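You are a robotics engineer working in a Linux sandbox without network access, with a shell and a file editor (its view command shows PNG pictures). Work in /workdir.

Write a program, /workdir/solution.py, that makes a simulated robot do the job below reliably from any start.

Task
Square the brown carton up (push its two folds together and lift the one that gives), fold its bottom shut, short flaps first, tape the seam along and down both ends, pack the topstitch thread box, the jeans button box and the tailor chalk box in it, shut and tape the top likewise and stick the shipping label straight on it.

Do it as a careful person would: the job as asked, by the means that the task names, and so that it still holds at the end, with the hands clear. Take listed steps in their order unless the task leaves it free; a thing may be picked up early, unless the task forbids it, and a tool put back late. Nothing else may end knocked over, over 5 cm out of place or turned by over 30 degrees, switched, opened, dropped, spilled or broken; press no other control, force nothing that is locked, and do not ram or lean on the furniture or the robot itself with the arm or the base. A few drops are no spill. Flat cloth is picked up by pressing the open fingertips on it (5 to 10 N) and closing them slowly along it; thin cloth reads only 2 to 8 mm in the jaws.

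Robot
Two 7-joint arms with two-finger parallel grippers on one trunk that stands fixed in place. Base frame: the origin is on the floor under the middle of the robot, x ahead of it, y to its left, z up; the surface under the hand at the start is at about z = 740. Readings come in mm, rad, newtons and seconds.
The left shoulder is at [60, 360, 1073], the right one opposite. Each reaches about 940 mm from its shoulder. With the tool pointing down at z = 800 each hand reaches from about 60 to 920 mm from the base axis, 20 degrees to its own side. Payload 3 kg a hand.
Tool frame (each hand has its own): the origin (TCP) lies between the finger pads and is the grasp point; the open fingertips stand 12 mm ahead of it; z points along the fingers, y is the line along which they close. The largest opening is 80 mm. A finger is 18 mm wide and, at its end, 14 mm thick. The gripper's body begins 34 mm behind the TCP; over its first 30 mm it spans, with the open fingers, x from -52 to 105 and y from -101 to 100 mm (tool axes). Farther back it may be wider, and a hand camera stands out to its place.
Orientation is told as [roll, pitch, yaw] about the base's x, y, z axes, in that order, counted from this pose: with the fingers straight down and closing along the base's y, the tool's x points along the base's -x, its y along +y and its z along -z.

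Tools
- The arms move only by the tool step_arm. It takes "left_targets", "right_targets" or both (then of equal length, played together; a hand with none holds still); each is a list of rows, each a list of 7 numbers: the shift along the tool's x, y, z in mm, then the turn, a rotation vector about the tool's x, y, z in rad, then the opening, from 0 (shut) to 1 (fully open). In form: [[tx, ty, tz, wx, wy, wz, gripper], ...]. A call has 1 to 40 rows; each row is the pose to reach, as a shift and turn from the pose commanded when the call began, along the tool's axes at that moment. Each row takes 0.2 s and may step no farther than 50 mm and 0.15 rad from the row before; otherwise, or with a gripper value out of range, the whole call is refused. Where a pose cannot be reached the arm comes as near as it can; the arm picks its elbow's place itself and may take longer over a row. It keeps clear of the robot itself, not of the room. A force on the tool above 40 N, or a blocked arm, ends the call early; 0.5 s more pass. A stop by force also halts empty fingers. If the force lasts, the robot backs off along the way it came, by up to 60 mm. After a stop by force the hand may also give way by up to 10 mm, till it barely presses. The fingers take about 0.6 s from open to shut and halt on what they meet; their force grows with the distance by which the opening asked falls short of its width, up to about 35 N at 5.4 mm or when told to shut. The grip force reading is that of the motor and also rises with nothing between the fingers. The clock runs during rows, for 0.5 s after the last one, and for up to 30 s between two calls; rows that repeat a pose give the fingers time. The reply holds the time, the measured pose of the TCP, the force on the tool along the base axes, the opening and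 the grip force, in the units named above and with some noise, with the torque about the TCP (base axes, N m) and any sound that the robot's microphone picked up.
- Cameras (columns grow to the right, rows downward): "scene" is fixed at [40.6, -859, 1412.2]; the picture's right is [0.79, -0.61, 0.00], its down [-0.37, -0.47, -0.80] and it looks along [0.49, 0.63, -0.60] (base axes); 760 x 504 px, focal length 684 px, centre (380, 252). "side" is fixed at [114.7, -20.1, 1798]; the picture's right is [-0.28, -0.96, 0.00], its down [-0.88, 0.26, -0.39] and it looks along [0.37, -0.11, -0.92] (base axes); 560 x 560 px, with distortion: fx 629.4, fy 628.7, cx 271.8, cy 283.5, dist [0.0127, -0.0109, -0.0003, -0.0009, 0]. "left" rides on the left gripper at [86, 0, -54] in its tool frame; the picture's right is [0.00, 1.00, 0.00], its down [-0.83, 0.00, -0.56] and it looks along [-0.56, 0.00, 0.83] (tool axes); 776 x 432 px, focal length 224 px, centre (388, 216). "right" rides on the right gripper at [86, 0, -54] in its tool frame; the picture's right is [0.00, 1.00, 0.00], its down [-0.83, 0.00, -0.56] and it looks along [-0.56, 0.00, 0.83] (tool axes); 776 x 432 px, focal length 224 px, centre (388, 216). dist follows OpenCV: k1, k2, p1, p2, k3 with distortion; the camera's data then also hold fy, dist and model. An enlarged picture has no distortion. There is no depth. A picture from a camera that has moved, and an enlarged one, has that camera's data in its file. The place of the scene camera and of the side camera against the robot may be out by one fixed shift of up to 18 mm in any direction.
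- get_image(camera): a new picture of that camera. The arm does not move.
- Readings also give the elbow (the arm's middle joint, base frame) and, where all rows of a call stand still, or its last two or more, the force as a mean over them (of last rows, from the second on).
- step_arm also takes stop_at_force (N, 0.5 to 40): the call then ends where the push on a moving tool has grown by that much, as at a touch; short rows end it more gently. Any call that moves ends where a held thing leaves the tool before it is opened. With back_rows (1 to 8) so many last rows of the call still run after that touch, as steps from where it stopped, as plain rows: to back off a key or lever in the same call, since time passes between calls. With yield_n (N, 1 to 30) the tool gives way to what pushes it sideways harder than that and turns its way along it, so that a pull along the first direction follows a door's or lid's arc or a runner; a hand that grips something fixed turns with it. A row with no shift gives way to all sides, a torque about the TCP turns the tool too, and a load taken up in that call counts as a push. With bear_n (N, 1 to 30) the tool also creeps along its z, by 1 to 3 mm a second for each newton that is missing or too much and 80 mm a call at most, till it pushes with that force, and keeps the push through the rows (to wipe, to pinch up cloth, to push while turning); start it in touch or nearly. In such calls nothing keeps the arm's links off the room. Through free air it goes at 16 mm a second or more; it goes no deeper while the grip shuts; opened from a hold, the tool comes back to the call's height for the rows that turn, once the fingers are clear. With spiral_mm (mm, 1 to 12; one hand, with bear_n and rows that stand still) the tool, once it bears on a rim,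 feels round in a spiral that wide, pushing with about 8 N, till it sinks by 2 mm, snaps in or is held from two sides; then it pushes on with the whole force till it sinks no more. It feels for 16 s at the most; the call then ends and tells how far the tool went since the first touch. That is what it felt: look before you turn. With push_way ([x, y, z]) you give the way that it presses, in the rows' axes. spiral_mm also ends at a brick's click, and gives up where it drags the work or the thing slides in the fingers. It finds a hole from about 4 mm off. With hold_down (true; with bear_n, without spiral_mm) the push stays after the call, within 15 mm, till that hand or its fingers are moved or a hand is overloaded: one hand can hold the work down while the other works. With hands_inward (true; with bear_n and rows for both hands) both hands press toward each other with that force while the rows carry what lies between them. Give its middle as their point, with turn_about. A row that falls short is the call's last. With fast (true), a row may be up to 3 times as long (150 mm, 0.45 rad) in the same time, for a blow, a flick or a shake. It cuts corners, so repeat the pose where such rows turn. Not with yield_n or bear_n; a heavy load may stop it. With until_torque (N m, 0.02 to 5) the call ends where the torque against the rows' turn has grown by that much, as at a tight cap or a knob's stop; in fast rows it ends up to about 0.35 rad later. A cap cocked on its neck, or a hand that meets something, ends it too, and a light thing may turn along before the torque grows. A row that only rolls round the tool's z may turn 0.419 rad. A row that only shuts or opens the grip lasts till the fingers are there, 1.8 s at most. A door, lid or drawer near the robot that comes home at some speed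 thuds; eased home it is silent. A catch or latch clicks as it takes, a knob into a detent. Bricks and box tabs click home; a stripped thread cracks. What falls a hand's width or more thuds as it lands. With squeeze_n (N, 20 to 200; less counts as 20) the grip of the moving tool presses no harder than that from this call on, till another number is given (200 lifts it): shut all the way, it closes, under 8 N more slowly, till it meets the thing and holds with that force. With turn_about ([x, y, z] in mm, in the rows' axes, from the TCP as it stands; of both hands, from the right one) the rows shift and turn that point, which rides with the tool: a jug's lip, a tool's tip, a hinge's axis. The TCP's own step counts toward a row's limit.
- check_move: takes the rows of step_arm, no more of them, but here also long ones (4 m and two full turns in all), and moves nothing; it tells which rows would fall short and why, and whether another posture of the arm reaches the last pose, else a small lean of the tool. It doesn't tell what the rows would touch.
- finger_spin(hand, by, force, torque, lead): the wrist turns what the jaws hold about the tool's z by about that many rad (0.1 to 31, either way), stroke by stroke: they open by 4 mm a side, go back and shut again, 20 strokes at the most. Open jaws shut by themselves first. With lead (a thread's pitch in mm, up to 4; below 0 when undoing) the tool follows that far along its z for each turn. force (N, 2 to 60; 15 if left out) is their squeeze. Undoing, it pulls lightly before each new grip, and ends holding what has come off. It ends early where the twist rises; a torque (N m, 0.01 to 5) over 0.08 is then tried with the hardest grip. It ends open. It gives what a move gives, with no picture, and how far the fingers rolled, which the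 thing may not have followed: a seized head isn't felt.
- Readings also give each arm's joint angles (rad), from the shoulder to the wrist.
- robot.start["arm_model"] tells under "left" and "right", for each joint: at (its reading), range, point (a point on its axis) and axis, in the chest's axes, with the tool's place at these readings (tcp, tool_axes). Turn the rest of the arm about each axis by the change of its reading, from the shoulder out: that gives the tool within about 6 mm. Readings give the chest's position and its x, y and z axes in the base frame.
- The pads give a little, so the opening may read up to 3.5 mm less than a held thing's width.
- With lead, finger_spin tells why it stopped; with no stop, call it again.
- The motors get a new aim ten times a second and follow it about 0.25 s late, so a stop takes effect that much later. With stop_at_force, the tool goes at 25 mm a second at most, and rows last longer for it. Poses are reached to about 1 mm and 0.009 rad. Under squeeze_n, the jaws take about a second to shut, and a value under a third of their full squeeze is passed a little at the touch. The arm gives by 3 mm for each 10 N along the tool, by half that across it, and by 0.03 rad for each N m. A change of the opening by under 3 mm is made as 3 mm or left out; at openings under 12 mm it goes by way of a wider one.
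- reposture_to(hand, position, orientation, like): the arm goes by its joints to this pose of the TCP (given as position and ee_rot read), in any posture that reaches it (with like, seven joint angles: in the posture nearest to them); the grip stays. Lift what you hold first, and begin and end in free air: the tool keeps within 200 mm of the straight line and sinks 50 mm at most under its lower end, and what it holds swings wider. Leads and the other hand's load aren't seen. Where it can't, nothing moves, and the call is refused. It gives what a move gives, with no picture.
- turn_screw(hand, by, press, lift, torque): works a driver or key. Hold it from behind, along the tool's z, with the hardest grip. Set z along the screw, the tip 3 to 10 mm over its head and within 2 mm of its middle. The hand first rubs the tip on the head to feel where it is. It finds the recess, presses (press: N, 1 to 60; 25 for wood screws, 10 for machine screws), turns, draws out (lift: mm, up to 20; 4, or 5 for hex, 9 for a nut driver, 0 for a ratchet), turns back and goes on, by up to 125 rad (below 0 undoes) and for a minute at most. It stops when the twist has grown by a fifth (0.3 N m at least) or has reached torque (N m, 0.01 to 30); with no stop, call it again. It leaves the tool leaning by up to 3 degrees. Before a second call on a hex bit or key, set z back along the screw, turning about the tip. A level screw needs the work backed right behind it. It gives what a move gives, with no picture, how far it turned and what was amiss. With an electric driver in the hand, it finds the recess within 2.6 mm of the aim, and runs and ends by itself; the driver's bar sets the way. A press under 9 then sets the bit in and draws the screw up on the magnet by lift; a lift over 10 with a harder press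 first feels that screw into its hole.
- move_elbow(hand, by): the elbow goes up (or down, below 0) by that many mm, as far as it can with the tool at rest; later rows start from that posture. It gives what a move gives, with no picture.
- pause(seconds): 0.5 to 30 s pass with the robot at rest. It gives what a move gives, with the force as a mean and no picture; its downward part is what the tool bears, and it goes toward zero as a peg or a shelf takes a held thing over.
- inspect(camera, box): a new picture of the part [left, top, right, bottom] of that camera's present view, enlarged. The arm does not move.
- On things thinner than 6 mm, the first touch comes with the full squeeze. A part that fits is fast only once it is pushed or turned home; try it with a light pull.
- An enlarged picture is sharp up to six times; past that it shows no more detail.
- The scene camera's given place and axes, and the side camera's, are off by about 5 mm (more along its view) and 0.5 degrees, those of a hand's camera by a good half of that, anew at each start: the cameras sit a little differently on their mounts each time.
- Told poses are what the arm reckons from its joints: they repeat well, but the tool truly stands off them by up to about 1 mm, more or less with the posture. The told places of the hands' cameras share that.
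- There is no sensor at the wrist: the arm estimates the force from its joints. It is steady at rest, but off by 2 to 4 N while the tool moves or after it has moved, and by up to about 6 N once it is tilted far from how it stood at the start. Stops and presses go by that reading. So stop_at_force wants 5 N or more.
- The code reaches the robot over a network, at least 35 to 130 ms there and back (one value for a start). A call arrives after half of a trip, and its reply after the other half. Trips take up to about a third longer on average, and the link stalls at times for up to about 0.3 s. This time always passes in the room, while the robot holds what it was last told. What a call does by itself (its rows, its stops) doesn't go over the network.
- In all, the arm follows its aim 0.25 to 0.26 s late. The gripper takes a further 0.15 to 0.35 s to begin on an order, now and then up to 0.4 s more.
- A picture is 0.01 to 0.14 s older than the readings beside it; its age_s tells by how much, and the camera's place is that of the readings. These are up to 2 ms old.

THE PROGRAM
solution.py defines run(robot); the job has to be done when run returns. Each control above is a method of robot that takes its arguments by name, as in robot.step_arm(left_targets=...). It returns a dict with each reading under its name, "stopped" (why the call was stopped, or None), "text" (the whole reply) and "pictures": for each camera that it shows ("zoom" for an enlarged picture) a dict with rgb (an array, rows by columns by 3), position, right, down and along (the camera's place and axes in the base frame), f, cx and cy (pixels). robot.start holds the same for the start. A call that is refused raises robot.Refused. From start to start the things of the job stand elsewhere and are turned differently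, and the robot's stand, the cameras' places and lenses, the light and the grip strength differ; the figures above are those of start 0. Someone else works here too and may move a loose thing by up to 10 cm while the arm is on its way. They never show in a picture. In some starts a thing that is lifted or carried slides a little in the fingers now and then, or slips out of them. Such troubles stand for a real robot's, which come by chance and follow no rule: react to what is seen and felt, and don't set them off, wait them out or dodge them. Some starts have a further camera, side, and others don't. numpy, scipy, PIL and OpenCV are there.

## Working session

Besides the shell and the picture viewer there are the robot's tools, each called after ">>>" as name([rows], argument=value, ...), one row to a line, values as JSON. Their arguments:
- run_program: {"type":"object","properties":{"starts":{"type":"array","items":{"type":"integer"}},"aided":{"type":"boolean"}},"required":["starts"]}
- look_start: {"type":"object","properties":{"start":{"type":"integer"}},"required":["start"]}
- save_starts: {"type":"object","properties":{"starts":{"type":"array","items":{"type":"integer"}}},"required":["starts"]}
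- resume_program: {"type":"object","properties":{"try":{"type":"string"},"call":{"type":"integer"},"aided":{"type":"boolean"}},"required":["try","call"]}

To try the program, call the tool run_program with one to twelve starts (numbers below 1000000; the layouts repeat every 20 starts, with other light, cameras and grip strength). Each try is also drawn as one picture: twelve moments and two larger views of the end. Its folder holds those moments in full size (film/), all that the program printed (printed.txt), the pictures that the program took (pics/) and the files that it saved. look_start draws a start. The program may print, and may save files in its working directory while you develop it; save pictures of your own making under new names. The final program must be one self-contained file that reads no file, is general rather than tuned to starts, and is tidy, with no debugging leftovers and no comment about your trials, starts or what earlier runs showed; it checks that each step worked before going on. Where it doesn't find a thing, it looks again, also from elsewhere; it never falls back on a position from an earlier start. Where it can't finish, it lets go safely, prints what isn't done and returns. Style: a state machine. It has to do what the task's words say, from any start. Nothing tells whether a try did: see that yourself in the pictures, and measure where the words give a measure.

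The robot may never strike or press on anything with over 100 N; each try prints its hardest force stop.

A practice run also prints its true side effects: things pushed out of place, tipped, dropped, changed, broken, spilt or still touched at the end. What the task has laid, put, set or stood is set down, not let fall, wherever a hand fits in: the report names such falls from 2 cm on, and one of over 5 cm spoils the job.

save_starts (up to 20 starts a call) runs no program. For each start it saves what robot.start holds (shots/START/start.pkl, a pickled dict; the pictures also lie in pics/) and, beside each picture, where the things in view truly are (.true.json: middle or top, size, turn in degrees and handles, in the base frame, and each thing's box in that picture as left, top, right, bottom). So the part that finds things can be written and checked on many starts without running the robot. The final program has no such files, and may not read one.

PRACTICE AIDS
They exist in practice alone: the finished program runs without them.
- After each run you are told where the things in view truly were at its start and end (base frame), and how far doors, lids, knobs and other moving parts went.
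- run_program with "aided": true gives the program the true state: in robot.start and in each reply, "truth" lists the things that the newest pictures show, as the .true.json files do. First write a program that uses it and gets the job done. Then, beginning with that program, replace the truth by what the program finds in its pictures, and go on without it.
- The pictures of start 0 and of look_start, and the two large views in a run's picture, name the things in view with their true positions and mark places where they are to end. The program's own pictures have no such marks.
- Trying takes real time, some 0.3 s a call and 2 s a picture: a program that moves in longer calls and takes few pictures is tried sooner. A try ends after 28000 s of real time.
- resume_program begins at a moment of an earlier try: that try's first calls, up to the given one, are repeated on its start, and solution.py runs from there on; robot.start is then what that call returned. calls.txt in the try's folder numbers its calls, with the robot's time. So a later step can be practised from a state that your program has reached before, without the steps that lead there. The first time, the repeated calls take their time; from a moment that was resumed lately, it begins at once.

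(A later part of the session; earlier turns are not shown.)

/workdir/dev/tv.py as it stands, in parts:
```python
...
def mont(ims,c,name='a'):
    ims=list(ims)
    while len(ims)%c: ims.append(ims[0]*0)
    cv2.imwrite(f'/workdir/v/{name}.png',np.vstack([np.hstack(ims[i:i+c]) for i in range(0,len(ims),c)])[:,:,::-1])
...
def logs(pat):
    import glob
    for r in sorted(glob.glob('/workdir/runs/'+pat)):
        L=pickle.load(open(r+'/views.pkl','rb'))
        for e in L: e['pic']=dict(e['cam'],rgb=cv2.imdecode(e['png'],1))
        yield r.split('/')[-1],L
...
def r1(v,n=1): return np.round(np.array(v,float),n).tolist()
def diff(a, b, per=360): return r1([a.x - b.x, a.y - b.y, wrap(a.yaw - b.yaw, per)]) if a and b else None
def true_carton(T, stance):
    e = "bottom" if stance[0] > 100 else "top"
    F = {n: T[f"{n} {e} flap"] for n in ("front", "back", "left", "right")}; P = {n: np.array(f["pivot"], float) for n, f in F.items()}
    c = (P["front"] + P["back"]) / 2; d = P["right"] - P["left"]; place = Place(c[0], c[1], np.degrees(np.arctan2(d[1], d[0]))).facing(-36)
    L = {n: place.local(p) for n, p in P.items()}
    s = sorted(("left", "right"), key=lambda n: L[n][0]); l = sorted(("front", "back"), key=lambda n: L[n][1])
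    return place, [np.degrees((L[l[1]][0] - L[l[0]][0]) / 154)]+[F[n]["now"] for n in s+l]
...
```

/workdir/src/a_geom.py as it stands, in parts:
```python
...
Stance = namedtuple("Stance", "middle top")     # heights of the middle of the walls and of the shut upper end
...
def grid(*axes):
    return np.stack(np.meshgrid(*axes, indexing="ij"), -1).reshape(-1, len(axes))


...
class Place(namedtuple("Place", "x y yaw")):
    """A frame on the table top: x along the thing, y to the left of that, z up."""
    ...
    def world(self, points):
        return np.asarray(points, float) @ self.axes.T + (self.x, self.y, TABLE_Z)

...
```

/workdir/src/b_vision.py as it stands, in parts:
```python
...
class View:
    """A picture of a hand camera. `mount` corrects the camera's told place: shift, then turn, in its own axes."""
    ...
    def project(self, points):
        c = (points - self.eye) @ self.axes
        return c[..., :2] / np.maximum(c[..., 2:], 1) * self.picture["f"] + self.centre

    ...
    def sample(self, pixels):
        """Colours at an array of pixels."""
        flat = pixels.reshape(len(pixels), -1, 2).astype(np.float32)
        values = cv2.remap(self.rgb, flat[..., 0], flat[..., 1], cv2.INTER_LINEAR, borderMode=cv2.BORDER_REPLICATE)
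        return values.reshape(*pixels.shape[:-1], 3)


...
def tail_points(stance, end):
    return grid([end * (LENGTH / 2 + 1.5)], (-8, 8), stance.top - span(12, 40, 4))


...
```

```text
truly, at the start (base frame, mm): brown carton middle [440.0, -229.0, 742.0], turned -103.0 degrees; topstitch thread box middle [494.0, 25.0, 757.0], turned -117.0 degrees; brown carton inside top [396.0, -220.0, 818.0], turned -103.0 degrees; jeans button box middle [375.0, -14.0, 755.0], turned -141.0 degrees; tailor chalk box middle [469.0, 181.0, 752.0], turned -109.0 degrees; shipping label middle [612.0, 140.0, 815.0], turned -117.0 degrees; label feeder middle [635.0, 128.0, 777.0], turned -117.0 degrees; brown carton back top flap middle [494.0, -395.0, 751.0], turned to 0.0 degrees (shut 90.0, open 0.0); brown carton right top flap middle [482.0, -428.0, 744.0], turned to -0.0 degrees (shut 90.0, open 0.0); brown carton back wall middle [407.0, -376.0, 751.0], turned to 178.0 degrees (shut 90.0, open 0.0); brown carton front top flap middle [526.0, -249.0, 742.0], turned to 0.0 degrees (shut 90.0, open 0.0); brown carton right wall middle [399.0, -410.0, 744.0], turned to 2.0 degrees (shut 90.0, open 0.0); brown carton left top flap middle [530.0, -214.0, 748.0], turned to 0.0 degrees (shut 90.0, open 0.0); red tape gun middle [545.0, -615.0, 769.0], turned 30.0 degrees; brown carton left wall middle [447.0, -195.0, 748.0], turned to 2.0 degrees (shut 90.0, open 0.0); brown carton back bottom flap middle [320.0, -356.0, 751.0], turned to 0.0 degrees (shut 90.0, open 0.0)
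truly, at the end (base frame, mm): brown carton middle [502.0, -338.0, 792.0], turned -157.0 degrees; topstitch thread box middle [470.0, -271.0, 761.0], turned 113.0 degrees; brown carton inside top [471.0, -268.0, 748.0], turned -157.0 degrees; jeans button box middle [471.0, -274.0, 817.0], turned 114.0 degrees; tailor chalk box middle [471.0, -272.0, 790.0], turned 113.0 degrees; shipping label middle [484.0, -221.0, 845.0], turned -68.0 degrees; red tape gun middle [545.0, -614.0, 769.0], turned 30.0 degrees; brown carton front top flap middle [487.0, -303.0, 843.0], turned to 90.4 degrees (shut 90.0, open 0.0); label feeder middle [635.0, 128.0, 777.0], turned -117.0 degrees; brown carton right top flap middle [400.0, -297.0, 834.0], turned to 97.1 degrees (shut 90.0, open 0.0)
truly, parts that move: brown carton back top flap turns from 90 (shut) to 0 (open) degrees: 0 at the start, -73.4 to 90.5 on the way, 90.5 at the end; brown carton right top flap turns from 90 (shut) to 0 (open) degrees: -0 at the start, -0.2 to 164.3 on the way, 97.1 at the end; brown carton back wall turns from 90 (shut) to 0 (open) degrees: 178 at the start, 45.1 to 178 on the way, 92.5 at the end; brown carton front top flap turns from 90 (shut) to 0 (open) degrees: 0 at the start, -73.4 to 90.5 on the way, 90.4 at the end; brown carton right wall turns from 90 (shut) to 0 (open) degrees: 2 at the start, 2 to 134.9 on the way, 87.5 at the end; brown carton left top flap turns from 90 (shut) to 0 (open) degrees: 0 at the start, 0 to 163 on the way, 95.6 at the end; brown carton left wall turns from 90 (shut) to 0 (open) degrees: 2 at the start, 2 to 134.9 on the way, 87.5 at the end; brown carton back bottom flap turns from 90 (shut) to 0 (open) degrees: 0 at the start, -2.1 to 90.5 on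 the way, 90 at the end
[0] survey   table [297.0, -829.0, 0.0] leaflet [701.0, -223.0, 0.0]
   err [1.3 0.7 0.4]
[20] park_gun grip 40.0 [32] place_flat lying [440, -229, -103, 2]    drag to [500.0, -230.0, -105.0]
[41] lying [495, -233, -106, 2] [49] square_up[62] lying [497, -234, -106, 90] [70] stand_up   work place [490.0, -270.0, 18.0]
[79] short_flaps[89][95] long_flaps[107][117][123] tape <r> <rr> <r> <rrrrrrr> <r> <r> <rr> <s>[161]   tape 100 100 100
[171] turn_over   work place [490.0, -270.0, 18.0]
[186] flare[197][203] pack[214]   packed topstitch thread box [-1,0,0] 90
[237]   [252] MOVED tailor chalk box [469.0, 181.0, 752.0] [451.0, 200.0, 752.0] -109.0 0
pack: the tailor chalk box had to be slid free first
[259]   packed tailor chalk box [2,4,0] 90
[281]   packed jeans button box [5,1,0] -90
[303][303] short_flaps[312][318] long_flaps[329][339][345] tape <r> <rr> <r> <rrrrr>   [370] ['the right upper arm leant on something, up to 14 N', 'heard: rip']
 <r> <rr> <s>[381]   tape 100 100 100
[391] label[416] press_label   label [33,38,0] -2 99
   label [34,38,0] -1 100
[439] return_gunEND t=927 calls=447 fails=['pack']

start 43: the program ran to its end; ended at 924 s after 443 calls; force stops 0; side effects: none; picture: runs/072_start43/film.png
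truly, at the start (base frame, mm): brown carton middle [480.0, -55.0, 742.0], turned -90.0 degrees; topstitch thread box middle [483.0, 117.0, 757.0], turned -94.0 degrees; brown carton inside top [435.0, -55.0, 818.0], turned -90.0 degrees; jeans button box middle [332.0, 104.0, 755.0], turned -104.0 degrees; tailor chalk box middle [342.0, 305.0, 752.0], turned -58.0 degrees; shipping label middle [645.0, 180.0, 815.0], turned -90.0 degrees; brown carton back top flap middle [569.0, -205.0, 751.0], turned to 0.0 degrees (shut 90.0, open 0.0); brown carton back wall middle [480.0, -205.0, 751.0], turned to 178.0 degrees (shut 90.0, open 0.0); brown carton front top flap middle [569.0, -55.0, 742.0], turned to 0.0 degrees (shut 90.0, open 0.0); brown carton back bottom flap middle [391.0, -205.0, 751.0], turned to 0.0 degrees (shut 90.0, open 0.0); red tape gun middle [519.0, -471.0, 769.0], turned 10.0 degrees; brown carton left top flap middle [565.0, -20.0, 748.0], turned to 0.0 degrees (shut 90.0, open 0.0); carton leaflet middle [864.0, -150.0, 873.0], turned -90.0 degrees; brown carton left wall middle [480.0, -20.0, 748.0], turned to 2.0 degrees (shut 90.0, open 0.0); brown carton front bottom flap middle [391.0, -55.0, 742.0], turned to 0.0 degrees (shut 90.0, open 0.0); label feeder middle [671.0, 180.0, 777.0], turned -90.0 degrees
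truly, at the end (base frame, mm): brown carton middle [497.0, -352.0, 792.0], turned -161.0 degrees; topstitch thread box middle [469.0, -281.0, 761.0], turned 109.0 degrees; brown carton inside top [472.0, -280.0, 748.0], turned -161.0 degrees; jeans button box middle [468.0, -282.0, 816.0], turned 110.0 degrees; tailor chalk box middle [468.0, -281.0, 790.0], turned 109.0 degrees; shipping label middle [489.0, -237.0, 845.0], turned -71.0 degrees; brown carton front top flap middle [484.0, -316.0, 843.0], turned to 90.4 degrees (shut 90.0, open 0.0); brown carton right top flap middle [399.0, -304.0, 835.0], turned to 95.8 degrees (shut 90.0, open 0.0); red tape gun middle [520.0, -469.0, 769.0], turned 11.0 degrees; brown carton back top flap middle [453.0, -246.0, 843.0], turned to 90.4 degrees (shut 90.0, open 0.0); brown carton left top flap middle [539.0, -258.0, 837.0], turned to 93.6 degrees (shut 90.0, open 0.0); brown carton right wall middle [363.0, -318.0, 792.0], turned to 87.6 degrees (shut 90.0, open 0.0); brown carton front bottom flap middle [484.0, -316.0, 742.0], turned to 90.0 degrees (shut 90.0, open 0.0); brown carton left wall middle [574.0, -243.0, 792.0], turned to 87.6 degrees (shut 90.0, open 0.0); brown carton back wall middle [440.0, -210.0, 792.0], turned to 92.4 degrees (shut 90.0, open 0.0); brown carton left bottom flap middle [539.0, -258.0, 746.0], turned to 91.2 degrees (shut 90.0, open 0.0)
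truly, parts that move: brown carton back top flap turns from 90 (shut) to 0 (open) degrees: 0 at the start, -73.8 to 90.5 on the way, 90.4 at the end; brown carton back wall turns from 90 (shut) to 0 (open) degrees: 178 at the start, 45.1 to 178 on the way, 92.4 at the end; brown carton front top flap turns from 90 (shut) to 0 (open) degrees: 0 at the start, -73.7 to 90.4 on the way, 90.4 at the end; brown carton back bottom flap turns from 90 (shut) to 0 (open) degrees: 0 at the start, -2 to 90.5 on the way, 90 at the end; brown carton left top flap turns from 90 (shut) to 0 (open) degrees: 0 at the start, 0 to 159.7 on the way, 93.6 at the end; brown carton left wall turns from 90 (shut) to 0 (open) degrees: 2 at the start, 2 to 134.9 on the way, 87.6 at the end; brown carton front bottom flap turns from 90 (shut) to 0 (open) degrees: 0 at the start, 0 to 90.5 on the way, 90 at the end; brown carton left bottom flap turns from 90 (shut) to 0 (open) degrees: 0 at the start, 0 to 161.4 on the way, 91.2 at the end
[0] survey   table [288.0, -727.0, 0.0] leaflet [760.0, -149.0, 0.0]
   err [0.7 1.1 0.5]
[19] park_gun grip 31.0 [31] place_flat lying [481, -56, -90, 2]    drag to [490.0, -190.0, -105.0]
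[40] lying [494, -186, -105, 4] s0.52 err [1.6, -1.3, 0.2, 2.0] [48] square_upsquare_up: the folds were not felt
[61] lying [494, -186, -105, 2] [80] lying [491, -188, -105, 89] [88] stand_up   work place [500.0, -240.0, 18.0]
[97] short_flaps[107][113] long_flaps[125][135][141] tape <r> <rr> <r> <rrrrrrr> <r> <r> <rr> <s>[179]   tape 100 100 100
[189] turn_over   work place [490.0, -270.0, 18.0]
[204] flare[215][221] pack[232]   packed topstitch thread box [2,1,0] 90
[255]   packed tailor chalk box [-1,5,0] -90
[277]   packed jeans button box [8,1,0] -89
[299][299] short_flaps[308][314] long_flaps[325][335][341] tape <r> <rr> <rr> <rrrrrr> <r> <r> <rr> <s>[377]   tape 100 100 100
[387] label[412] press_label   label [36,34,0] -1 99
   label [36,34,0] -1 99
[435] return_gunEND t=924 calls=443 fails=['square_up']

start 44: the program ran to its end; ended at 61 s after 35 calls; force stops 0; side effects: none; picture: runs/072_start44/film.png
truly, at the start (base frame, mm): brown carton middle [579.0, -286.0, 742.0], turned -61.0 degrees; topstitch thread box middle [588.0, 53.0, 757.0], turned 92.0 degrees; brown carton inside top [540.0, -308.0, 818.0], turned -61.0 degrees; jeans button box middle [459.0, -42.0, 755.0], turned 141.0 degrees; tailor chalk box middle [472.0, 129.0, 752.0], turned -99.0 degrees; shipping label middle [722.0, -48.0, 815.0], turned -63.0 degrees; label feeder middle [745.0, -36.0, 777.0], turned -63.0 degrees; brown carton front bottom flap middle [502.0, -329.0, 742.0], turned to 0.1 degrees (shut 90.0, open 0.0); brown carton back bottom flap middle [574.0, -461.0, 751.0], turned to 0.0 degrees (shut 90.0, open 0.0); brown carton left bottom flap middle [488.0, -297.0, 748.0], turned to 0.0 degrees (shut 90.0, open 0.0); brown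 carton back wall middle [652.0, -418.0, 751.0], turned to 178.0 degrees (shut 90.0, open 0.0); brown carton left wall middle [562.0, -256.0, 748.0], turned to 2.0 degrees (shut 90.0, open 0.0); brown carton right bottom flap middle [595.0, -489.0, 744.0], turned to 0.0 degrees (shut 90.0, open 0.0); brown carton front top flap middle [657.0, -243.0, 742.0], turned to 0.0 degrees (shut 90.0, open 0.0); brown carton left top flap middle [637.0, -214.0, 748.0], turned to 0.0 degrees (shut 90.0, open 0.0); brown carton back top flap middle [730.0, -374.0, 751.0], turned to -0.1 degrees (shut 90.0, open 0.0)
truly, at the end (base frame, mm): brown carton middle [579.0, -286.0, 742.0], turned -61.0 degrees; topstitch thread box middle [588.0, 53.0, 757.0], turned 92.0 degrees; brown carton inside top [540.0, -308.0, 818.0], turned -61.0 degrees; jeans button box middle [459.0, -42.0, 755.0], turned 141.0 degrees; tailor chalk box middle [472.0, 129.0, 752.0], turned -99.0 degrees; shipping label middle [722.0, -48.0, 815.0], turned -63.0 degrees; brown carton back bottom flap middle [574.0, -461.0, 751.0], turned to 0.0 degrees (shut 90.0, open 0.0); brown carton left wall middle [562.0, -256.0, 748.0], turned to 2.0 degrees (shut 90.0, open 0.0); brown carton right bottom flap middle [595.0, -489.0, 744.0], turned to 0.0 degrees (shut 90.0, open 0.0); brown carton left bottom flap middle [488.0, -297.0, 748.0], turned to 0.0 degrees (shut 90.0, open 0.0); brown carton left top flap middle [637.0, -214.0, 748.0], turned to 0.0 degrees (shut 90.0, open 0.0); brown carton back wall middle [652.0, -418.0, 751.0], turned to 178.0 degrees (shut 90.0, open 0.0); brown carton front bottom flap middle [502.0, -329.0, 742.0], turned to 0.1 degrees (shut 90.0, open 0.0); brown carton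 front top flap middle [657.0, -243.0, 742.0], turned to 0.0 degrees (shut 90.0, open 0.0)
truly, parts that move: brown carton front bottom flap turns from 90 (shut) to 0 (open) degrees: 0.1 at the start, 0.1 to 0.1 on the way, 0.1 at the end; brown carton back bottom flap turns from 90 (shut) to 0 (open) degrees: 0 at the start, 0 to 0 on the way, 0 at the end; brown carton left bottom flap turns from 90 (shut) to 0 (open) degrees: 0 at the start, 0 to 0 on the way, 0 at the end; brown carton back wall turns from 90 (shut) to 0 (open) degrees: 178 at the start, 178 to 178 on the way, 178 at the end; brown carton left wall turns from 90 (shut) to 0 (open) degrees: 2 at the start, 2 to 2 on the way, 2 at the end; brown carton right bottom flap turns from 90 (shut) to 0 (open) degrees: 0 at the start, 0 to 0 on the way, 0 at the end; brown carton front top flap turns from 90 (shut) to 0 (open) degrees: 0 at the start, 0 to 0 on the way, 0 at the end; brown carton left top flap turns from 90 (shut) to 0 (open) degrees: 0 at the start, 0 to 0 on the way, 0 at the end
[0] survey   table [321.0, -931.0, 0.0] leaflet [809.0, -385.0, -2.0]
   err [1.6 2.8 0.5]
[18] park_gun grip 29.7 [30] place_flatTraceback (most recent call last):
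  File "solution.py", line 1310, in place_flat
    flat, room = self.remembered(self.see_lying).place, squaring_room()
                 ~~~~~~~~~~~~~~~^^^^^^^^^^^^^^^^
  File "solution.py", line 1204, in remembered
    result = look()
  File "solution.py", line 1839, in see_lying
    e = diff(f.place, t) + [r1(f.angle - TR["right wall"]["now"])] if t else [0]
                                         ~~^^^^^^^^^^^^^^
  File "solution.py", line 1773, in __missing__
    if self: raise KeyError(k)
             ^^^^^^^^^^^^^^^^^
KeyError: 'right wall'
END t=61 calls=35 fails=[]

start 45: the program ran to its end; ended at 883 s after 410 calls; force stops 0; side effects: none; picture: runs/072_start45/film.png
truly, at the start (base frame, mm): brown carton middle [434.0, -121.0, 742.0], turned -110.0 degrees; topstitch thread box middle [316.0, 88.0, 757.0], turned 5.0 degrees; brown carton inside top [392.0, -106.0, 818.0], turned -110.0 degrees; jeans button box middle [504.0, 209.0, 755.0], turned -3.0 degrees; tailor chalk box middle [340.0, 180.0, 752.0], turned -8.0 degrees; shipping label middle [512.0, 93.0, 815.0], turned -80.0 degrees; label feeder middle [537.0, 98.0, 777.0], turned -80.0 degrees; brown carton back top flap middle [466.0, -293.0, 751.0], turned to 0.0 degrees (shut 90.0, open 0.0); brown carton back wall middle [382.0, -262.0, 751.0], turned to 178.0 degrees (shut 90.0, open 0.0); brown carton right top flap middle [450.0, -324.0, 744.0], turned to -0.0 degrees (shut 90.0, open 0.0); brown carton front top flap middle [518.0, -152.0, 742.0], turned to 0.0 degrees (shut 90.0, open 0.0); brown carton right wall middle [370.0, -295.0, 744.0], turned to 2.0 degrees (shut 90.0, open 0.0); brown carton left top flap middle [526.0, -118.0, 748.0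], turned to 0.0 degrees (shut 90.0, open 0.0); brown carton left wall middle [446.0, -89.0, 748.0], turned to 2.0 degrees (shut 90.0, open 0.0); brown carton back bottom flap middle [299.0, -231.0, 751.0], turned to 0.0 degrees (shut 90.0, open 0.0); brown carton front bottom flap middle [351.0, -91.0, 742.0], turned to 0.0 degrees (shut 90.0, open 0.0)
truly, at the end (base frame, mm): brown carton middle [474.0, -198.0, 866.0], turned -161.0 degrees; topstitch thread box middle [316.0, 88.0, 757.0], turned 5.0 degrees; brown carton inside top [499.0, -270.0, 911.0], turned -161.0 degrees; jeans button box middle [504.0, 209.0, 755.0], turned -3.0 degrees; tailor chalk box middle [340.0, 180.0, 752.0], turned -8.0 degrees; shipping label middle [512.0, 93.0, 815.0], turned -80.0 degrees; red tape gun middle [524.0, -597.0, 769.0], turned 3.0 degrees; brown carton back wall middle [518.0, -345.0, 866.0], turned to 92.4 degrees (shut 90.0, open 0.0); brown carton back bottom flap middle [506.0, -309.0, 917.0], turned to 90.3 degrees (shut 90.0, open 0.0); brown carton right bottom flap middle [427.0, -297.0, 910.0], turned to 94.1 degrees (shut 90.0, open 0.0); brown carton right wall middle [390.0, -308.0, 866.0], turned to 87.6 degrees (shut 90.0, open 0.0); brown carton back top flap middle [518.0, -344.0, 778.0], turned to 1.4 degrees (shut 90.0, open 0.0); label feeder middle [537.0, 98.0, 777.0], turned -80.0 degrees; brown carton front bottom flap middle [486.0, -234.0, 917.0], turned to 90.4 degrees (shut 90.0, open 0.0); brown carton left bottom flap middle [565.0, -246.0, 909.0], turned to 96.1 degrees (shut 90.0, open 0.0); brown carton right top flap middle [390.0, -308.0, 782.0], turned to -0.0 degrees (shut 90.0, open 0.0)
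truly, parts that move: brown carton back top flap turns from 90 (shut) to 0 (open) degrees: 0 at the start, 0 to 2.5 on the way, 1.4 at the end; brown carton back wall turns from 90 (shut) to 0 (open) degrees: 178 at the start, 45.1 to 178 on the way, 92.4 at the end; brown carton right top flap turns from 90 (shut) to 0 (open) degrees: -0 at the start, -0 to -0 on the way, -0 at the end; brown carton front top flap turns from 90 (shut) to 0 (open) degrees: 0 at the start, -1 to 1.1 on the way, 0 at the end; brown carton right wall turns from 90 (shut) to 0 (open) degrees: 2 at the start, 2 to 134.9 on the way, 87.6 at the end; brown carton left top flap turns from 90 (shut) to 0 (open) degrees: 0 at the start, 0 to 0 on the way, 0 at the end; brown carton left wall turns from 90 (shut) to 0 (open) degrees: 2 at the start, 2 to 134.9 on the way, 87.6 at the end; brown carton back bottom flap turns from 90 (shut) to 0 (open) degrees: 0 at the start, -2 to 90.4 on the way, 90.3 at the end
[0] survey   table [243.0, -826.0, 0.0] leaflet [703.0, -272.0, -8.0]
   err [1.  2.4 0.5]
[18] park_gun grip 26.1 [30] place_flat lying [434, -123, -110, 2]    drag to [460.0, -190.0, -80.0]
[39] lying [454, -190, -82, 2] [47] square_up[60] lying [454, -194, -82, 90] [68] stand_up   work place [490.0, -270.0, 18.0]
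[77] short_flaps[87][93] long_flaps[105][115][121] tape <r> <rr> <r> <rrrrrr> <r> <r> <rr> <s>   [153] SLID gun [[6, -1, 16], [7, -1, 14]] w 22.8
[157]   tape 100 100 62
   [174] ['stopped in row 3 (right hand): the held thing left the tool; the commanded pose is now the measured one']
       ([421.7, 290.1, 1120.7], [-1.0, 1.0, -0.5], [0.18, -0.57, 0.0, 2.49, 0.01, 1.26, 0.18]) ([461.6, -737.8, 813.5], [-0.3, 0.7, 1.0], [-1.24, 0.48, 0.45, 2.33, 0.18, 0.21, -1.12])
tape: what the hand held slipped out
[180]   tape 100 100 62
 <r> <rr> <r> <rrrrr> <r> <r> <rr> <s>[226]   tape 100 100 75
 <r> <rr> <r> <rrrrrrr> <r> <r> <rr> <s>[272]   tape 100 100 75
   [289] ['stopped in row 3 (right hand): the held thing left the tool; the commanded pose is now the measured one']
       ([422.4, 289.7, 1120.6], [-1.9, 0.8, -0.5], [0.2, -0.57, -0.01, 2.49, 0.0, 1.25, 0.19]) ([462.0, -738.9, 813.9], [-0.3, -0.1, 0.4], [-1.24, 0.48, 0.45, 2.32, 0.18, 0.22, -1.13])
tape: what the hand held slipped out
[295]   tape 100 100 75
 <r> <rr> <r> <rrrrrr> <r> <r> <rr> <s>[339]   tape 100 100 62
 <r> <rr> <r> <rrrrrr> <r> <r> <r> <s>Not done: the step 'tape' kept failing, and the steps after it are left out.
[385] return_gun[401]END t=883 calls=410 fails=['tape', 'tape']

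start 46: the program ran to its end; ended at 916 s after 451 calls; force stops 0; side effects: none; picture: runs/072_start46/film.png
truly, at the start (base frame, mm): brown carton middle [429.0, -121.0, 742.0], turned -84.0 degrees; topstitch thread box middle [499.0, 204.0, 757.0], turned 114.0 degrees; brown carton inside top [384.0, -126.0, 818.0], turned -84.0 degrees; jeans button box middle [325.0, 55.0, 755.0], turned -26.0 degrees; tailor chalk box middle [364.0, 217.0, 752.0], turned 80.0 degrees; shipping label middle [650.0, 109.0, 815.0], turned -86.0 degrees; label feeder middle [676.0, 111.0, 777.0], turned -86.0 degrees; brown carton back top flap middle [533.0, -260.0, 751.0], turned to 0.0 degrees (shut 90.0, open 0.0); brown carton back wall middle [445.0, -270.0, 751.0], turned to 178.0 degrees (shut 90.0, open 0.0); brown carton front top flap middle [517.0, -111.0, 742.0], turned to 0.0 degrees (shut 90.0, open 0.0); brown carton right top flap middle [533.0, -296.0, 744.0], turned to -0.0 degrees (shut 90.0, open 0.0); brown carton left top flap middle [509.0, -77.0, 748.0], turned to 0.0 degrees (shut 90.0, open 0.0); brown carton right wall middle [449.0, -305.0, 744.0], turned to 2.0 degrees (shut 90.0, open 0.0); brown carton left wall middle [425.0, -86.0, 748.0], turned to 2.0 degrees (shut 90.0, open 0.0); brown carton back bottom flap middle [357.0, -279.0, 751.0], turned to 0.0 degrees (shut 90.0, open 0.0); brown carton front bottom flap middle [340.0, -130.0, 742.0], turned to 0.0 degrees (shut 90.0, open 0.0)
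truly, at the end (base frame, mm): brown carton middle [516.0, -346.0, 792.0], turned -161.0 degrees; topstitch thread box middle [487.0, -274.0, 761.0], turned -70.0 degrees; jeans button box middle [488.0, -276.0, 817.0], turned 109.0 degrees; tailor chalk box middle [487.0, -275.0, 790.0], turned -70.0 degrees; shipping label middle [650.0, 109.0, 815.0], turned -86.0 degrees; brown carton front top flap middle [507.0, -318.0, 867.0], turned to 51.7 degrees (shut 90.0, open 0.0); brown carton right top flap middle [418.0, -298.0, 835.0], turned to 96.6 degrees (shut 90.0, open 0.0); red tape gun middle [395.0, -740.0, 767.0], turned 69.0 degrees; brown carton right wall middle [382.0, -312.0, 792.0], turned to 87.5 degrees (shut 90.0, open 0.0); brown carton back top flap middle [470.0, -232.0, 867.0], turned to 51.6 degrees (shut 90.0, open 0.0); brown carton left top flap middle [558.0, -252.0, 836.0], turned to 95.4 degrees (shut 90.0, open 0.0); brown carton right bottom flap middle [418.0, -298.0, 748.0], turned to 93.0 degrees (shut 90.0, open 0.0)
truly, parts that move: brown carton back top flap turns from 90 (shut) to 0 (open) degrees: 0 at the start, -74.3 to 90.5 on the way, 51.6 at the end; brown carton back wall turns from 90 (shut) to 0 (open) degrees: 178 at the start, 45.1 to 178 on the way, 92.5 at the end; brown carton front top flap turns from 90 (shut) to 0 (open) degrees: 0 at the start, -73.8 to 90.4 on the way, 51.7 at the end; brown carton right top flap turns from 90 (shut) to 0 (open) degrees: -0 at the start, -0.5 to 163.8 on the way, 96.6 at the end; brown carton left top flap turns from 90 (shut) to 0 (open) degrees: 0 at the start, 0 to 161.9 on the way, 95.4 at the end; brown carton right wall turns from 90 (shut) to 0 (open) degrees: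 2 at the start, 2 to 134.9 on the way, 87.5 at the end; brown carton left wall turns from 90 (shut) to 0 (open) degrees: 2 at the start, 2 to 134.9 on the way, 87.5 at the end; brown carton back bottom flap turns from 90 (shut) to 0 (open) degrees: 0 at the start, -2.1 to 90.5 on the way, 90.2 at the end
[0] survey   table [243.0, -778.0, 0.0] leaflet [715.0, -272.0, 0.0]
   err [1.5 2.2 0.8]
[18] park_gun grip 30.3 [30] place_flat lying [429, -121, -84, 2]    drag to [480.0, -190.0, -90.0]
[39] lying [479, -188, -91, 2] [47] square_up[60] lying [480, -190, -90, 91] [68] stand_up   work place [490.0, -270.0, 18.0]
[77] short_flaps[87][93] long_flaps[105][115][121] tape <r> <rr> <r> <rrrrrrr> <r> <r> <rr> <s>[159]   tape 100 100 100
[169] turn_over   work place [490.0, -270.0, 18.0]
[184] flare[195][201] pack[212]   [228] SLID topstitch thread box [[-2, -1, 6]] w 48.6
   packed topstitch thread box [0,-2,0] -90
[235]   [249] SLID tailor chalk box [[-1, 0, 6]] w 51.7
   packed tailor chalk box [4,1,0] -89
[257]   packed jeans button box [0,0,0] 89
[280][280] short_flaps[289][295] long_flaps[305][315][321] tape   [329] SLID gun [[93, -58, 183], [71, -109, 205]] w 0.0
   [329] ['heard: thud', 'stopped in row 7 (right hand): the held thing left the tool; the commanded pose is now the measured one']
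       ([406.4, -129.1, 1172.4], [-2.8, -0.1, 0.2], [1.1, -0.04, -0.15, 1.93, 0.03, 1.0, -0.11]) ([463.3, -690.6, 983.7], [-1.2, -0.6, 0.7], [-0.93, -0.03, 0.22, 2.41, 0.41, 0.59, -1.13])
tape: what the hand held slipped out
   [331] SLID gun [[99, -64, 196], [53, -132, 216]] w 0.0
[335]tape: the gun is nowhere to be seen
[365]tape: the gun is nowhere to be seen
[394]tape: the gun is nowhere to be seen
[423]Traceback (most recent call last):
  File "solution.py", line 1848, in close_look
    p = Job.close_look(self, name, *a); e = diff(p, true_things(TR)[name], 180 if name in GOODS else 360) or [0]
  File "solution.py", line 1186, in close_look
    self.things[name] = found.place.facing(place.yaw, 180 if name in GOODS else 360) if found else self.search(name)
                                                                                                   ~~~~~~~~~~~^^^^^^
  File "solution.py", line 1177, in search
    raise Setback(f"the {name} is nowhere to be seen")
<run_path>.Setback: the gun is nowhere to be seen
stopped
END t=916 calls=451 fails=['tape', 'tape', 'tape', 'tape', 'tape']

start 49: the program ran to its end; ended at 955 s after 453 calls; force stops 0; side effects: none; picture: runs/072_start49/film.png
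truly, at the start (base frame, mm): brown carton middle [517.0, -285.0, 742.0], turned -104.0 degrees; topstitch thread box middle [574.0, -51.0, 757.0], turned -120.0 degrees; brown carton inside top [474.0, -274.0, 818.0], turned -104.0 degrees; jeans button box middle [569.0, 154.0, 755.0], turned 174.0 degrees; tailor chalk box middle [427.0, -60.0, 752.0], turned 35.0 degrees; shipping label middle [684.0, 29.0, 815.0], turned -81.0 degrees; brown carton back bottom flap middle [395.0, -409.0, 751.0], turned to 0.0 degrees (shut 90.0, open 0.0); brown carton back wall middle [481.0, -430.0, 751.0], turned to 178.0 degrees (shut 90.0, open 0.0); brown carton front bottom flap middle [431.0, -263.0, 742.0], turned to 0.0 degrees (shut 90.0, open 0.0); brown carton left bottom flap middle [443.0, -230.0, 748.0], turned to 0.0 degrees (shut 90.0, open 0.0); brown carton left wall middle [526.0, -251.0, 748.0], turned to 2.0 degrees (shut 90.0, open 0.0); brown carton back top flap middle [568.0, -452.0, 751.0], turned to 0.0 degrees (shut 90.0, open 0.0); label feeder middle [709.0, 33.0, 777.0], turned -81.0 degrees; brown carton front top flap middle [604.0, -306.0, 742.0], turned to 0.0 degrees (shut 90.0, open 0.0); brown carton left top flap middle [608.0, -271.0, 748.0], turned to 0.0 degrees (shut 90.0, open 0.0); red tape gun middle [550.0, -661.0, 769.0], turned 24.0 degrees
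truly, at the end (base frame, mm): brown carton middle [503.0, -352.0, 792.0], turned -161.0 degrees; topstitch thread box middle [479.0, -289.0, 760.0], turned 108.0 degrees; brown carton inside top [478.0, -279.0, 748.0], turned -161.0 degrees; tailor chalk box middle [475.0, -280.0, 789.0], turned -71.0 degrees; shipping label middle [499.0, -233.0, 845.0], turned -71.0 degrees; red tape gun middle [552.0, -660.0, 769.0], turned 24.0 degrees; brown carton front top flap middle [491.0, -316.0, 843.0], turned to 90.4 degrees (shut 90.0, open 0.0)
truly, parts that move: brown carton back bottom flap turns from 90 (shut) to 0 (open) degrees: 0 at the start, -2.1 to 90.5 on the way, 90 at the end; brown carton back wall turns from 90 (shut) to 0 (open) degrees: 178 at the start, 45 to 178 on the way, 92.2 at the end; brown carton front bottom flap turns from 90 (shut) to 0 (open) degrees: 0 at the start, 0 to 90.5 on the way, 90 at the end; brown carton left bottom flap turns from 90 (shut) to 0 (open) degrees: 0 at the start, 0 to 160.4 on the way, 90.9 at the end; brown carton left wall turns from 90 (shut) to 0 (open) degrees: 2 at the start, 2 to 135 on the way, 87.8 at the end; brown carton back top flap turns from 90 (shut) to 0 (open) degrees: 0 at the start, -74.1 to 90.5 on the way, 90.5 at the end; brown carton front top flap turns from 90 (shut) to 0 (open) degrees: 0 at the start, -73.8 to 90.5 on the way, 90.4 at the end; brown carton left top flap turns from 90 (shut) to 0 (open) degrees: 0 at the start, 0 to 162.6 on the way, 95.6 at the end
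[0] survey   table [267.0, -886.0, 0.0] leaflet [823.0, -376.0, 4.0]
   err [0.6 0.3 0.7]
[20] park_gun grip 26.8 [32] place_flat lying [517, -285, -104, 2]    [43] MOVED topstitch thread box [574.0, -51.0, 757.0] [556.0, 27.0, 757.0] -120.0 0
   [50] MOVED tailor chalk box [427.0, -60.0, 752.0] [388.0, 38.0, 752.0] 35.0 0
   drag to [480.0, -190.0, -90.0]
[55] lying [483, -199, -92, 2]    drag to [460.0, -250.0, -90.0]
[67] lying [462, -251, -90, 2] [75] square_up[88] lying [465, -253, -90, 90] [96] stand_up   work place [490.0, -270.0, 18.0]
[105] short_flaps[115][121] long_flaps[133][143][149] tape <r> <rr> <r> <rrrrr> <r> <r> <rr> <s>[187]   tape 100 100 100
[197] turn_over   work place [490.0, -270.0, 18.0]
[212] flare[223][229] pack[240]   packed topstitch thread box [0,-2,0] 90
[263]   packed tailor chalk box [3,3,0] -90
[285]   packed jeans button box [5,0,0] -88
[307][307] short_flaps[316][322] long_flaps[333][343][349] tape <r> <rr> <r> <rrrrr> <r> <r> <rsr> <s>[387]   tape 100 100 100
[397] label[422] press_label   label [38,37,0] 0 99
   label [39,37,0] 0 99
[445] return_gunEND t=955 calls=453 fails=[]
```

```bash
cd /workdir; cat > dev/t28.py <<'E'
exec(open('/workdir/dev/tv.py').read())
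ims=[]
for a in sys.argv[2:]:
    s,n=a.split(':')
    for r,L in logs(sys.argv[1]+'_start'+s):
        e=min(L,key=lambda e:(e['n']<int(n),abs(e['n']-int(n)))); im=e['pic']['rgb']; im=cv2.resize(im,(776,int(776*im.shape[0]/im.shape[1])))[:600]
        im=np.vstack([im,np.zeros((600-im.shape[0],776,3),'uint8')]); ims.append(im); print(r,e['n'],e['hand'],e['state'],e['truth'].get('red tape gun'))
H=max(np.flatnonzero(i.any((1,2)))[-1] for i in ims)+1
mont([i[:H] for i in ims],2)
E
python3 - <<'E'
import pickle
for s in (18,46):
    print([(e['n'],e['hand'][0]) for e in pickle.load(open(f'/workdir/runs/072_start{s}/views.pkl','rb')) if e['state']=='tape'][:24])
E
python3 dev/t28.py 072 18:192 46:342
```

```text
[(125, 'r'), (165, 'l'), (166, 'r'), (169, 'r'), (171, 'r'), (187, 'l'), (188, 'r'), (191, 'r'), (193, 'r'), (198, 'l'), (201, 'r'), (204, 'l'), (207, 'r'), (210, 'l'), (213, 'r'), (219, 'l'), (220, 'r'), (223, 'r'), (225, 'r'), (230, 'l'), (233, 'r'), (236, 'l'), (239, 'r'), (242, 'l')]
[(123, 'r'), (165, 'l'), (166, 'r'), (169, 'r'), (323, 'r'), (339, 'l'), (340, 'r'), (342, 'r'), (347, 'l'), (350, 'r'), (353, 'l'), (356, 'r'), (359, 'l'), (362, 'r'), (368, 'l'), (369, 'r'), (371, 'r'), (376, 'l'), (379, 'r'), (382, 'l'), (385, 'r'), (388, 'l'), (391, 'r'), (397, 'l')]
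072_start18 193 right tape {'name': 'red tape gun', 'centre': [415.0, -683.0, 767.0], 'size': [307.0, 125.0, 58.0], 'yaw': 62.0, 'tilt': 175, 'foot_top_z': [726.0, 808.0], 'handles': [[356.0, -757.0, 761.0]]}
072_start46 342 right tape {'name': 'red tape gun', 'centre': [460.0, -737.0, 767.0], 'size': [307.0, 125.0, 58.0], 'yaw': 78.0, 'tilt': 176, 'foot_top_z': [726.0, 808.0], 'handles': [[423.0, -824.0, 761.0]]}
```

View /workdir/v/a.png

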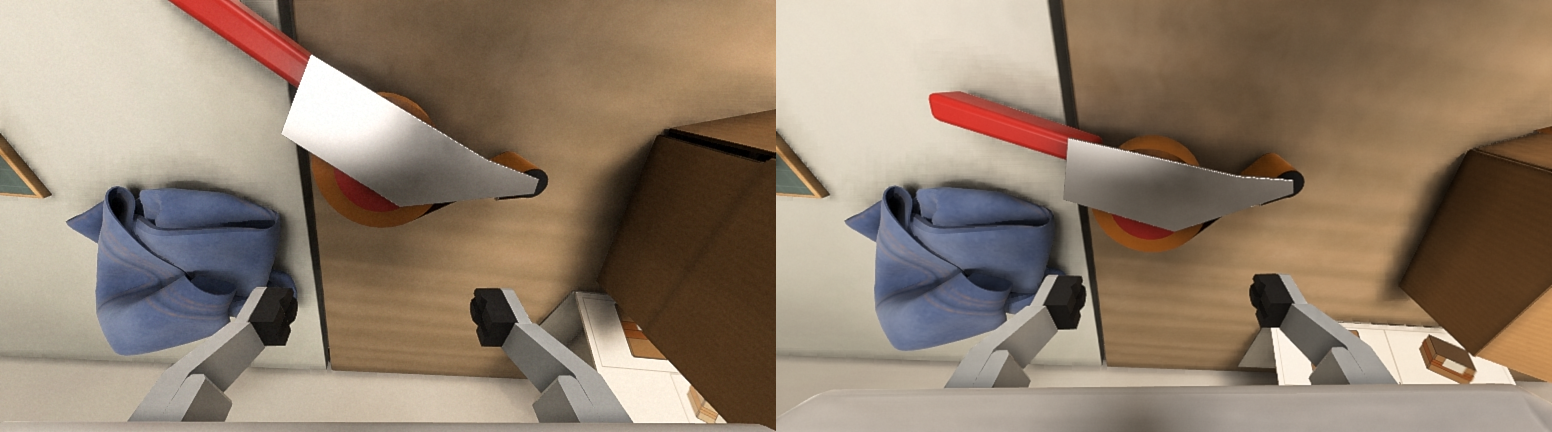

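```bash
cd /workdir; for s in 18 45 41; do echo == $s; grep -E "wall|top|near|down|tape" runs/072_start$s/notes.txt | head -16; done; python3 - <<'E'
exec(open('/workdir/dev/tv.py').read())
ims=[]
for s,n in ((18,169),(45,167),(45,236),(41,171)):
    for r,L in logs('072_start%d'%s):
        e=min((e for e in L if e['hand']=='right'),key=lambda e:abs(e['n']-n)); im=cv2.resize(e['pic']['rgb'],(380,380)); ims.append(im)
mont(ims,4)
for r,L in logs('072_start41'):
    for e in L:
        if e['state']=='tape' and e['hand']=='left': print(e['n'],true_carton(e['truth'],e['stance'])[0])
E
```

```text
== 18
[139] wall 0 True [125,0,133] [4,1,0] [-1,0,14]
[141] top [58,1,192] [-1,1,7] 0 22
[145] near [-87,-1,191] [0,0,9]
[150] wall 0 True [-127,1,165] [-5,0,1] [-1,2,19]
[151] down [-125,1,132] [-6,-1,1] [-2,2,19] 22
[169] tape 100 100 19
[191] tape 100 100 6
[223] tape 100 100 19
[255] tape 100 100 6
[287] tape 100 100 19
== 45
[137] wall 0 True [125,1,133] [2,2,-2] [-2,0,12]
[139] top [59,0,192] [0,0,6] -1 22
[143] near [-87,0,192] [1,0,7]
[148] wall 0 True [-127,1,165] [-5,-1,0] [0,0,16]
[149] down [-125,0,134] [-4,-2,-1] [0,0,16] 22
[167] tape 100 100 62
[188] tape 100 100 62
[204] wall 0 False [126,-2,131] [4,0,-1] [-2,0,15]
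[206] wall -3 True [124,-2,131] [5,0,-1] [-2,0,15]
[208] top [62,-1,193] [2,-1,10] 0 22
[212] near [-85,-1,193] [0,-1,8]
[217] wall 0 True [-125,0,165] [-5,-2,0] [-4,2,20]
[218] down [-124,0,132] [-3,-1,1] [-5,2,20] 22
[236] tape 100 100 75
[252] wall 0 True [124,0,132] [4,1,1] [-3,2,7]
[254] top [58,2,192] [2,0,11] 0 22
== 41
[139] wall 0 False [124,-2,131] [1,0,-1] [-3,-1,13]
[141] wall -3 True [124,-2,131] [4,2,-2] [-3,-1,13]
[143] top [60,1,193] [-1,2,10] 0 22
[147] near [-84,0,192] [1,2,11]
[152] wall 0 True [-126,0,163] [-8,-1,0] [-1,-1,19]
[153] down [-125,-1,131] [-9,-4,0] [-1,0,19] 22
[171] tape 100 100 100
[237] packed topstitch thread box [-1,0,0] 90
[361] wall 0 True [124,1,60] [4,0,-1] [-2,0,14]
[363] top [58,1,119] [-1,2,6] -1 22
[367] near [-87,-1,119] [0,0,10]
[372] wall 0 True [-129,1,91] [-7,-2,1] [-6,6,24]
[373] down [-129,2,59] [-6,-2,4] [-5,6,24] 22
[391] tape 100 100 100
167 Place(x=np.float64(493.5), y=np.float64(-269.5), yaw=np.float64(19.084164997554296))
387 Place(x=np.float64(490.5), y=np.float64(-271.0), yaw=np.float64(18.758650347842234))
```

View /workdir/v/a.png

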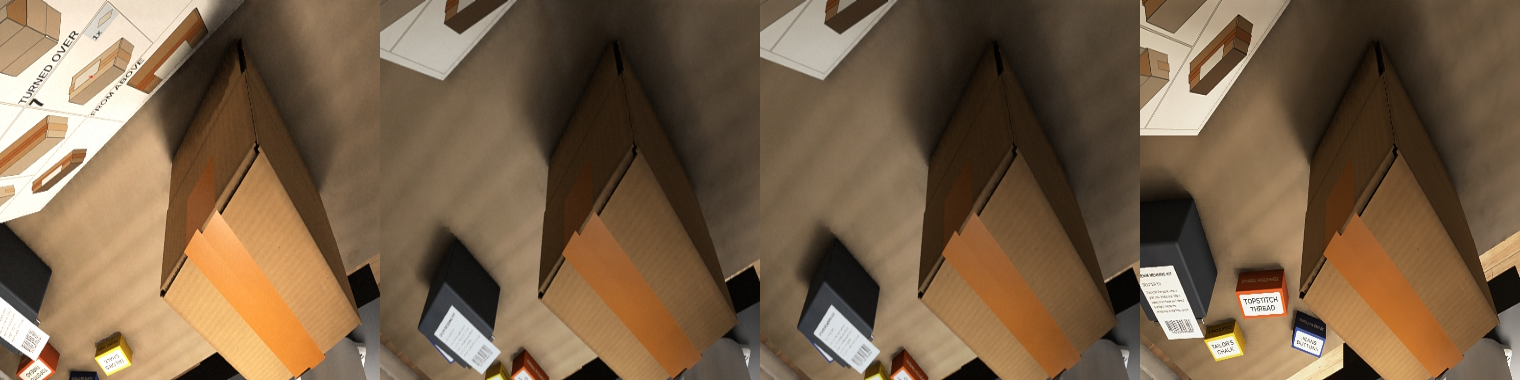

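```bash
cd /workdir; cat > dev/t29.py <<'E'
exec(open('/workdir/dev/tv.py').read())
ims=[]
for pat in sys.argv[1:]:
  for r,L in logs(pat):
    for a,b,c in zip(L,L[1:],L[2:]):
        if c['state']=='tape' and a['hand']=='left' and b['n']==a['n']+1 and c['hand']=='right' and c['n']==b['n']+3 and c['pic']['rgb'].shape[:2]!=(432,776) :
            st=Stance(*c['stance']); place=Place(*c['guess']); out=[]
            for e,end in ((b,-1),(c,1)):
                v=View(e['pic'],e['mount'],e['opening']); P=tail_points(st,end)
                def ch(w): return -np.diff(np.log(v.sample(v.project(place.world(w)))))
                card=[np.median(ch(P*(1,0,1)+s*Y),0) for s in (-45,45)]; t=np.median(ch(P),0)
                lum=np.median(v.sample(v.project(place.world(P)))[:,1]); o=ch(P)@(.5,1)-max(k@(.5,1) for k in card)
                out.append('%s %s lum%3d o %s'%(r1(t-card[0],2),r1(t-card[1],2),lum,r1(np.percentile(o,(5,50)),2)))
                G=grid(st.top-np.arange(0,80.),np.arange(-76,76.)); W=place.world(np.c_[np.full(len(G),end*113.),G[:,1],G[:,0]]).reshape(80,152,3)
                im=v.sample(v.project(W)); im=np.clip(im*110/im[...,1].mean(),0,255).astype('uint8').copy(); cv2.putText(im,r[1:3]+'_'+r.split('start')[1]+':%d'%c['n'],(2,76),0,.4,(255,255,255),1); ims.append(im)
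            print(r,c['n'],*out,sep=' | ')
mont(ims,10)
E
python3 dev/t29.py '067_start[02]' '069*' '070*' '072*' | awk '!(/start18/ && NR>14)' | cut -c1-170
```

```text
Traceback (most recent call last):
  File "/workdir/dev/t29.py", line 17, in <module>
    mont(ims,10)
    ~~~~^^^^^^^^
  File "<string>", line 15, in mont
ValueError: need at least one array to concatenate
```

View /workdir/v/a.png

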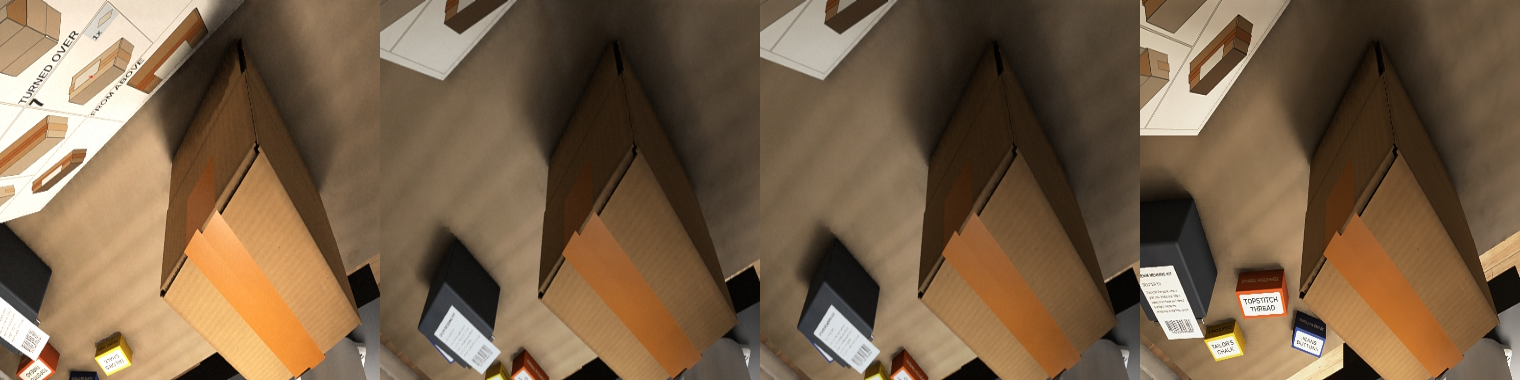

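```bash
cd /workdir; sed -i "s/c\['n'\]==b\['n'\]+3 and c\['pic'\]\['rgb'\].shape\[:2\]!=(432,776) /c['n']-b['n']<7 and c['pic']['f']>300 and c['guess']/" dev/t29.py; python3 dev/t29.py '067_start[02]' '069*' '070*' '072*' | awk '!(/start18/ && NR>10)' | cut -c1-170
```

```text
067_start0 | 187 | [0.24, 0.41] [0.22, 0.41] lum 54 o [0.46, 0.52] | [0.0, 0.0] [-0.01, 0.0] lum 52 o [-0.05, -0.0]
067_start0 | 232 | [0.24, 0.42] [0.23, 0.41] lum 53 o [0.41, 0.51] | [0.2, 0.24] [0.18, 0.26] lum 49 o [0.29, 0.34]
067_start0 | 448 | [0.18, 0.23] [0.19, 0.24] lum 65 o [0.3, 0.32] | [0.22, 0.33] [0.21, 0.35] lum 45 o [0.36, 0.44]
067_start2 | 205 | [0.2, 0.32] [0.2, 0.3] lum 72 o [0.37, 0.39] | [0.01, -0.02] [-0.0, 0.0] lum 62 o [-0.04, -0.02]
067_start2 | 250 | [0.2, 0.31] [0.2, 0.3] lum 77 o [0.33, 0.41] | [0.22, 0.29] [0.19, 0.29] lum 60 o [0.34, 0.39]
067_start2 | 450 | [0.18, 0.25] [0.18, 0.27] lum 73 o [0.3, 0.34] | [0.2, 0.31] [0.2, 0.3] lum 57 o [0.36, 0.41]
069_start18 | 204 | [0.13, 0.24] [0.14, 0.23] lum121 o [0.22, 0.31] | [0.14, 0.09] [0.13, 0.08] lum 80 o [0.11, 0.15]
070_start18 | 196 | [0.13, 0.2] [0.14, 0.21] lum129 o [0.22, 0.28] | [0.02, 0.03] [0.01, 0.01] lum 79 o [-0.03, 0.01]
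072_start14 | 186 | [0.19, 0.42] [0.25, 0.47] lum 83 o [0.18, 0.52] | [0.22, 0.45] [0.22, 0.45] lum 90 o [0.38, 0.56]
072_start14 | 386 | [0.28, 0.58] [0.28, 0.58] lum 75 o [0.64, 0.72] | [0.24, 0.44] [0.23, 0.45] lum 83 o [0.49, 0.56]
072_start41 | 171 | [0.16, 0.25] [0.18, 0.25] lum103 o [0.27, 0.33] | [0.19, 0.22] [0.18, 0.21] lum 53 o [0.27, 0.3]
072_start41 | 391 | [0.16, 0.23] [0.17, 0.23] lum 93 o [0.3, 0.31] | [0.2, 0.29] [0.18, 0.27] lum 50 o [0.34, 0.37]
072_start43 | 189 | [0.15, 0.35] [0.23, 0.38] lum138 o [0.37, 0.43] | [0.18, 0.21] [0.19, 0.21] lum 76 o [0.25, 0.3]
072_start43 | 387 | [0.17, 0.28] [0.2, 0.3] lum100 o [0.33, 0.37] | [0.23, 0.37] [0.23, 0.37] lum 72 o [0.38, 0.48]
072_start45 | 167 | [0.14, 0.2] [0.15, 0.2] lum 90 o [0.2, 0.28] | [0.16, 0.14] [0.16, 0.11] lum 43 o [0.15, 0.19]
072_start45 | 188 | [0.14, 0.22] [0.15, 0.21] lum 98 o [0.22, 0.29] | [0.14, 0.13] [0.14, 0.12] lum 48 o [0.16, 0.19]
072_start45 | 236 | [0.14, 0.21] [0.15, 0.21] lum 91 o [0.22, 0.28] | [0.15, 0.14] [0.13, 0.15] lum 42 o [0.15, 0.21]
072_start45 | 282 | [0.15, 0.21] [0.16, 0.21] lum 88 o [0.23, 0.29] | [0.15, 0.12] [0.14, 0.12] lum 48 o [0.15, 0.19]
072_start45 | 303 | [0.14, 0.2] [0.15, 0.2] lum 93 o [0.21, 0.26] | [0.16, 0.12] [0.15, 0.14] lum 49 o [0.16, 0.21]
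072_start45 | 349 | [0.13, 0.19] [0.15, 0.19] lum 92 o [0.22, 0.25] | [0.15, 0.11] [0.15, 0.12] lum 42 o [0.14, 0.19]
072_start46 | 169 | [0.14, 0.21] [0.16, 0.22] lum118 o [0.22, 0.28] | [0.17, 0.19] [0.16, 0.19] lum 59 o [0.23, 0.28]
072_start49 | 197 | [0.24, 0.4] [0.24, 0.38] lum 65 o [0.44, 0.5] | [0.18, 0.21] [0.18, 0.21] lum 47 o [0.24, 0.29]
072_start49 | 397 | [0.16, 0.2] [0.16, 0.2] lum 83 o [0.26, 0.28] | [0.17, 0.24] [0.16, 0.24] lum 41 o [0.24, 0.31]
```

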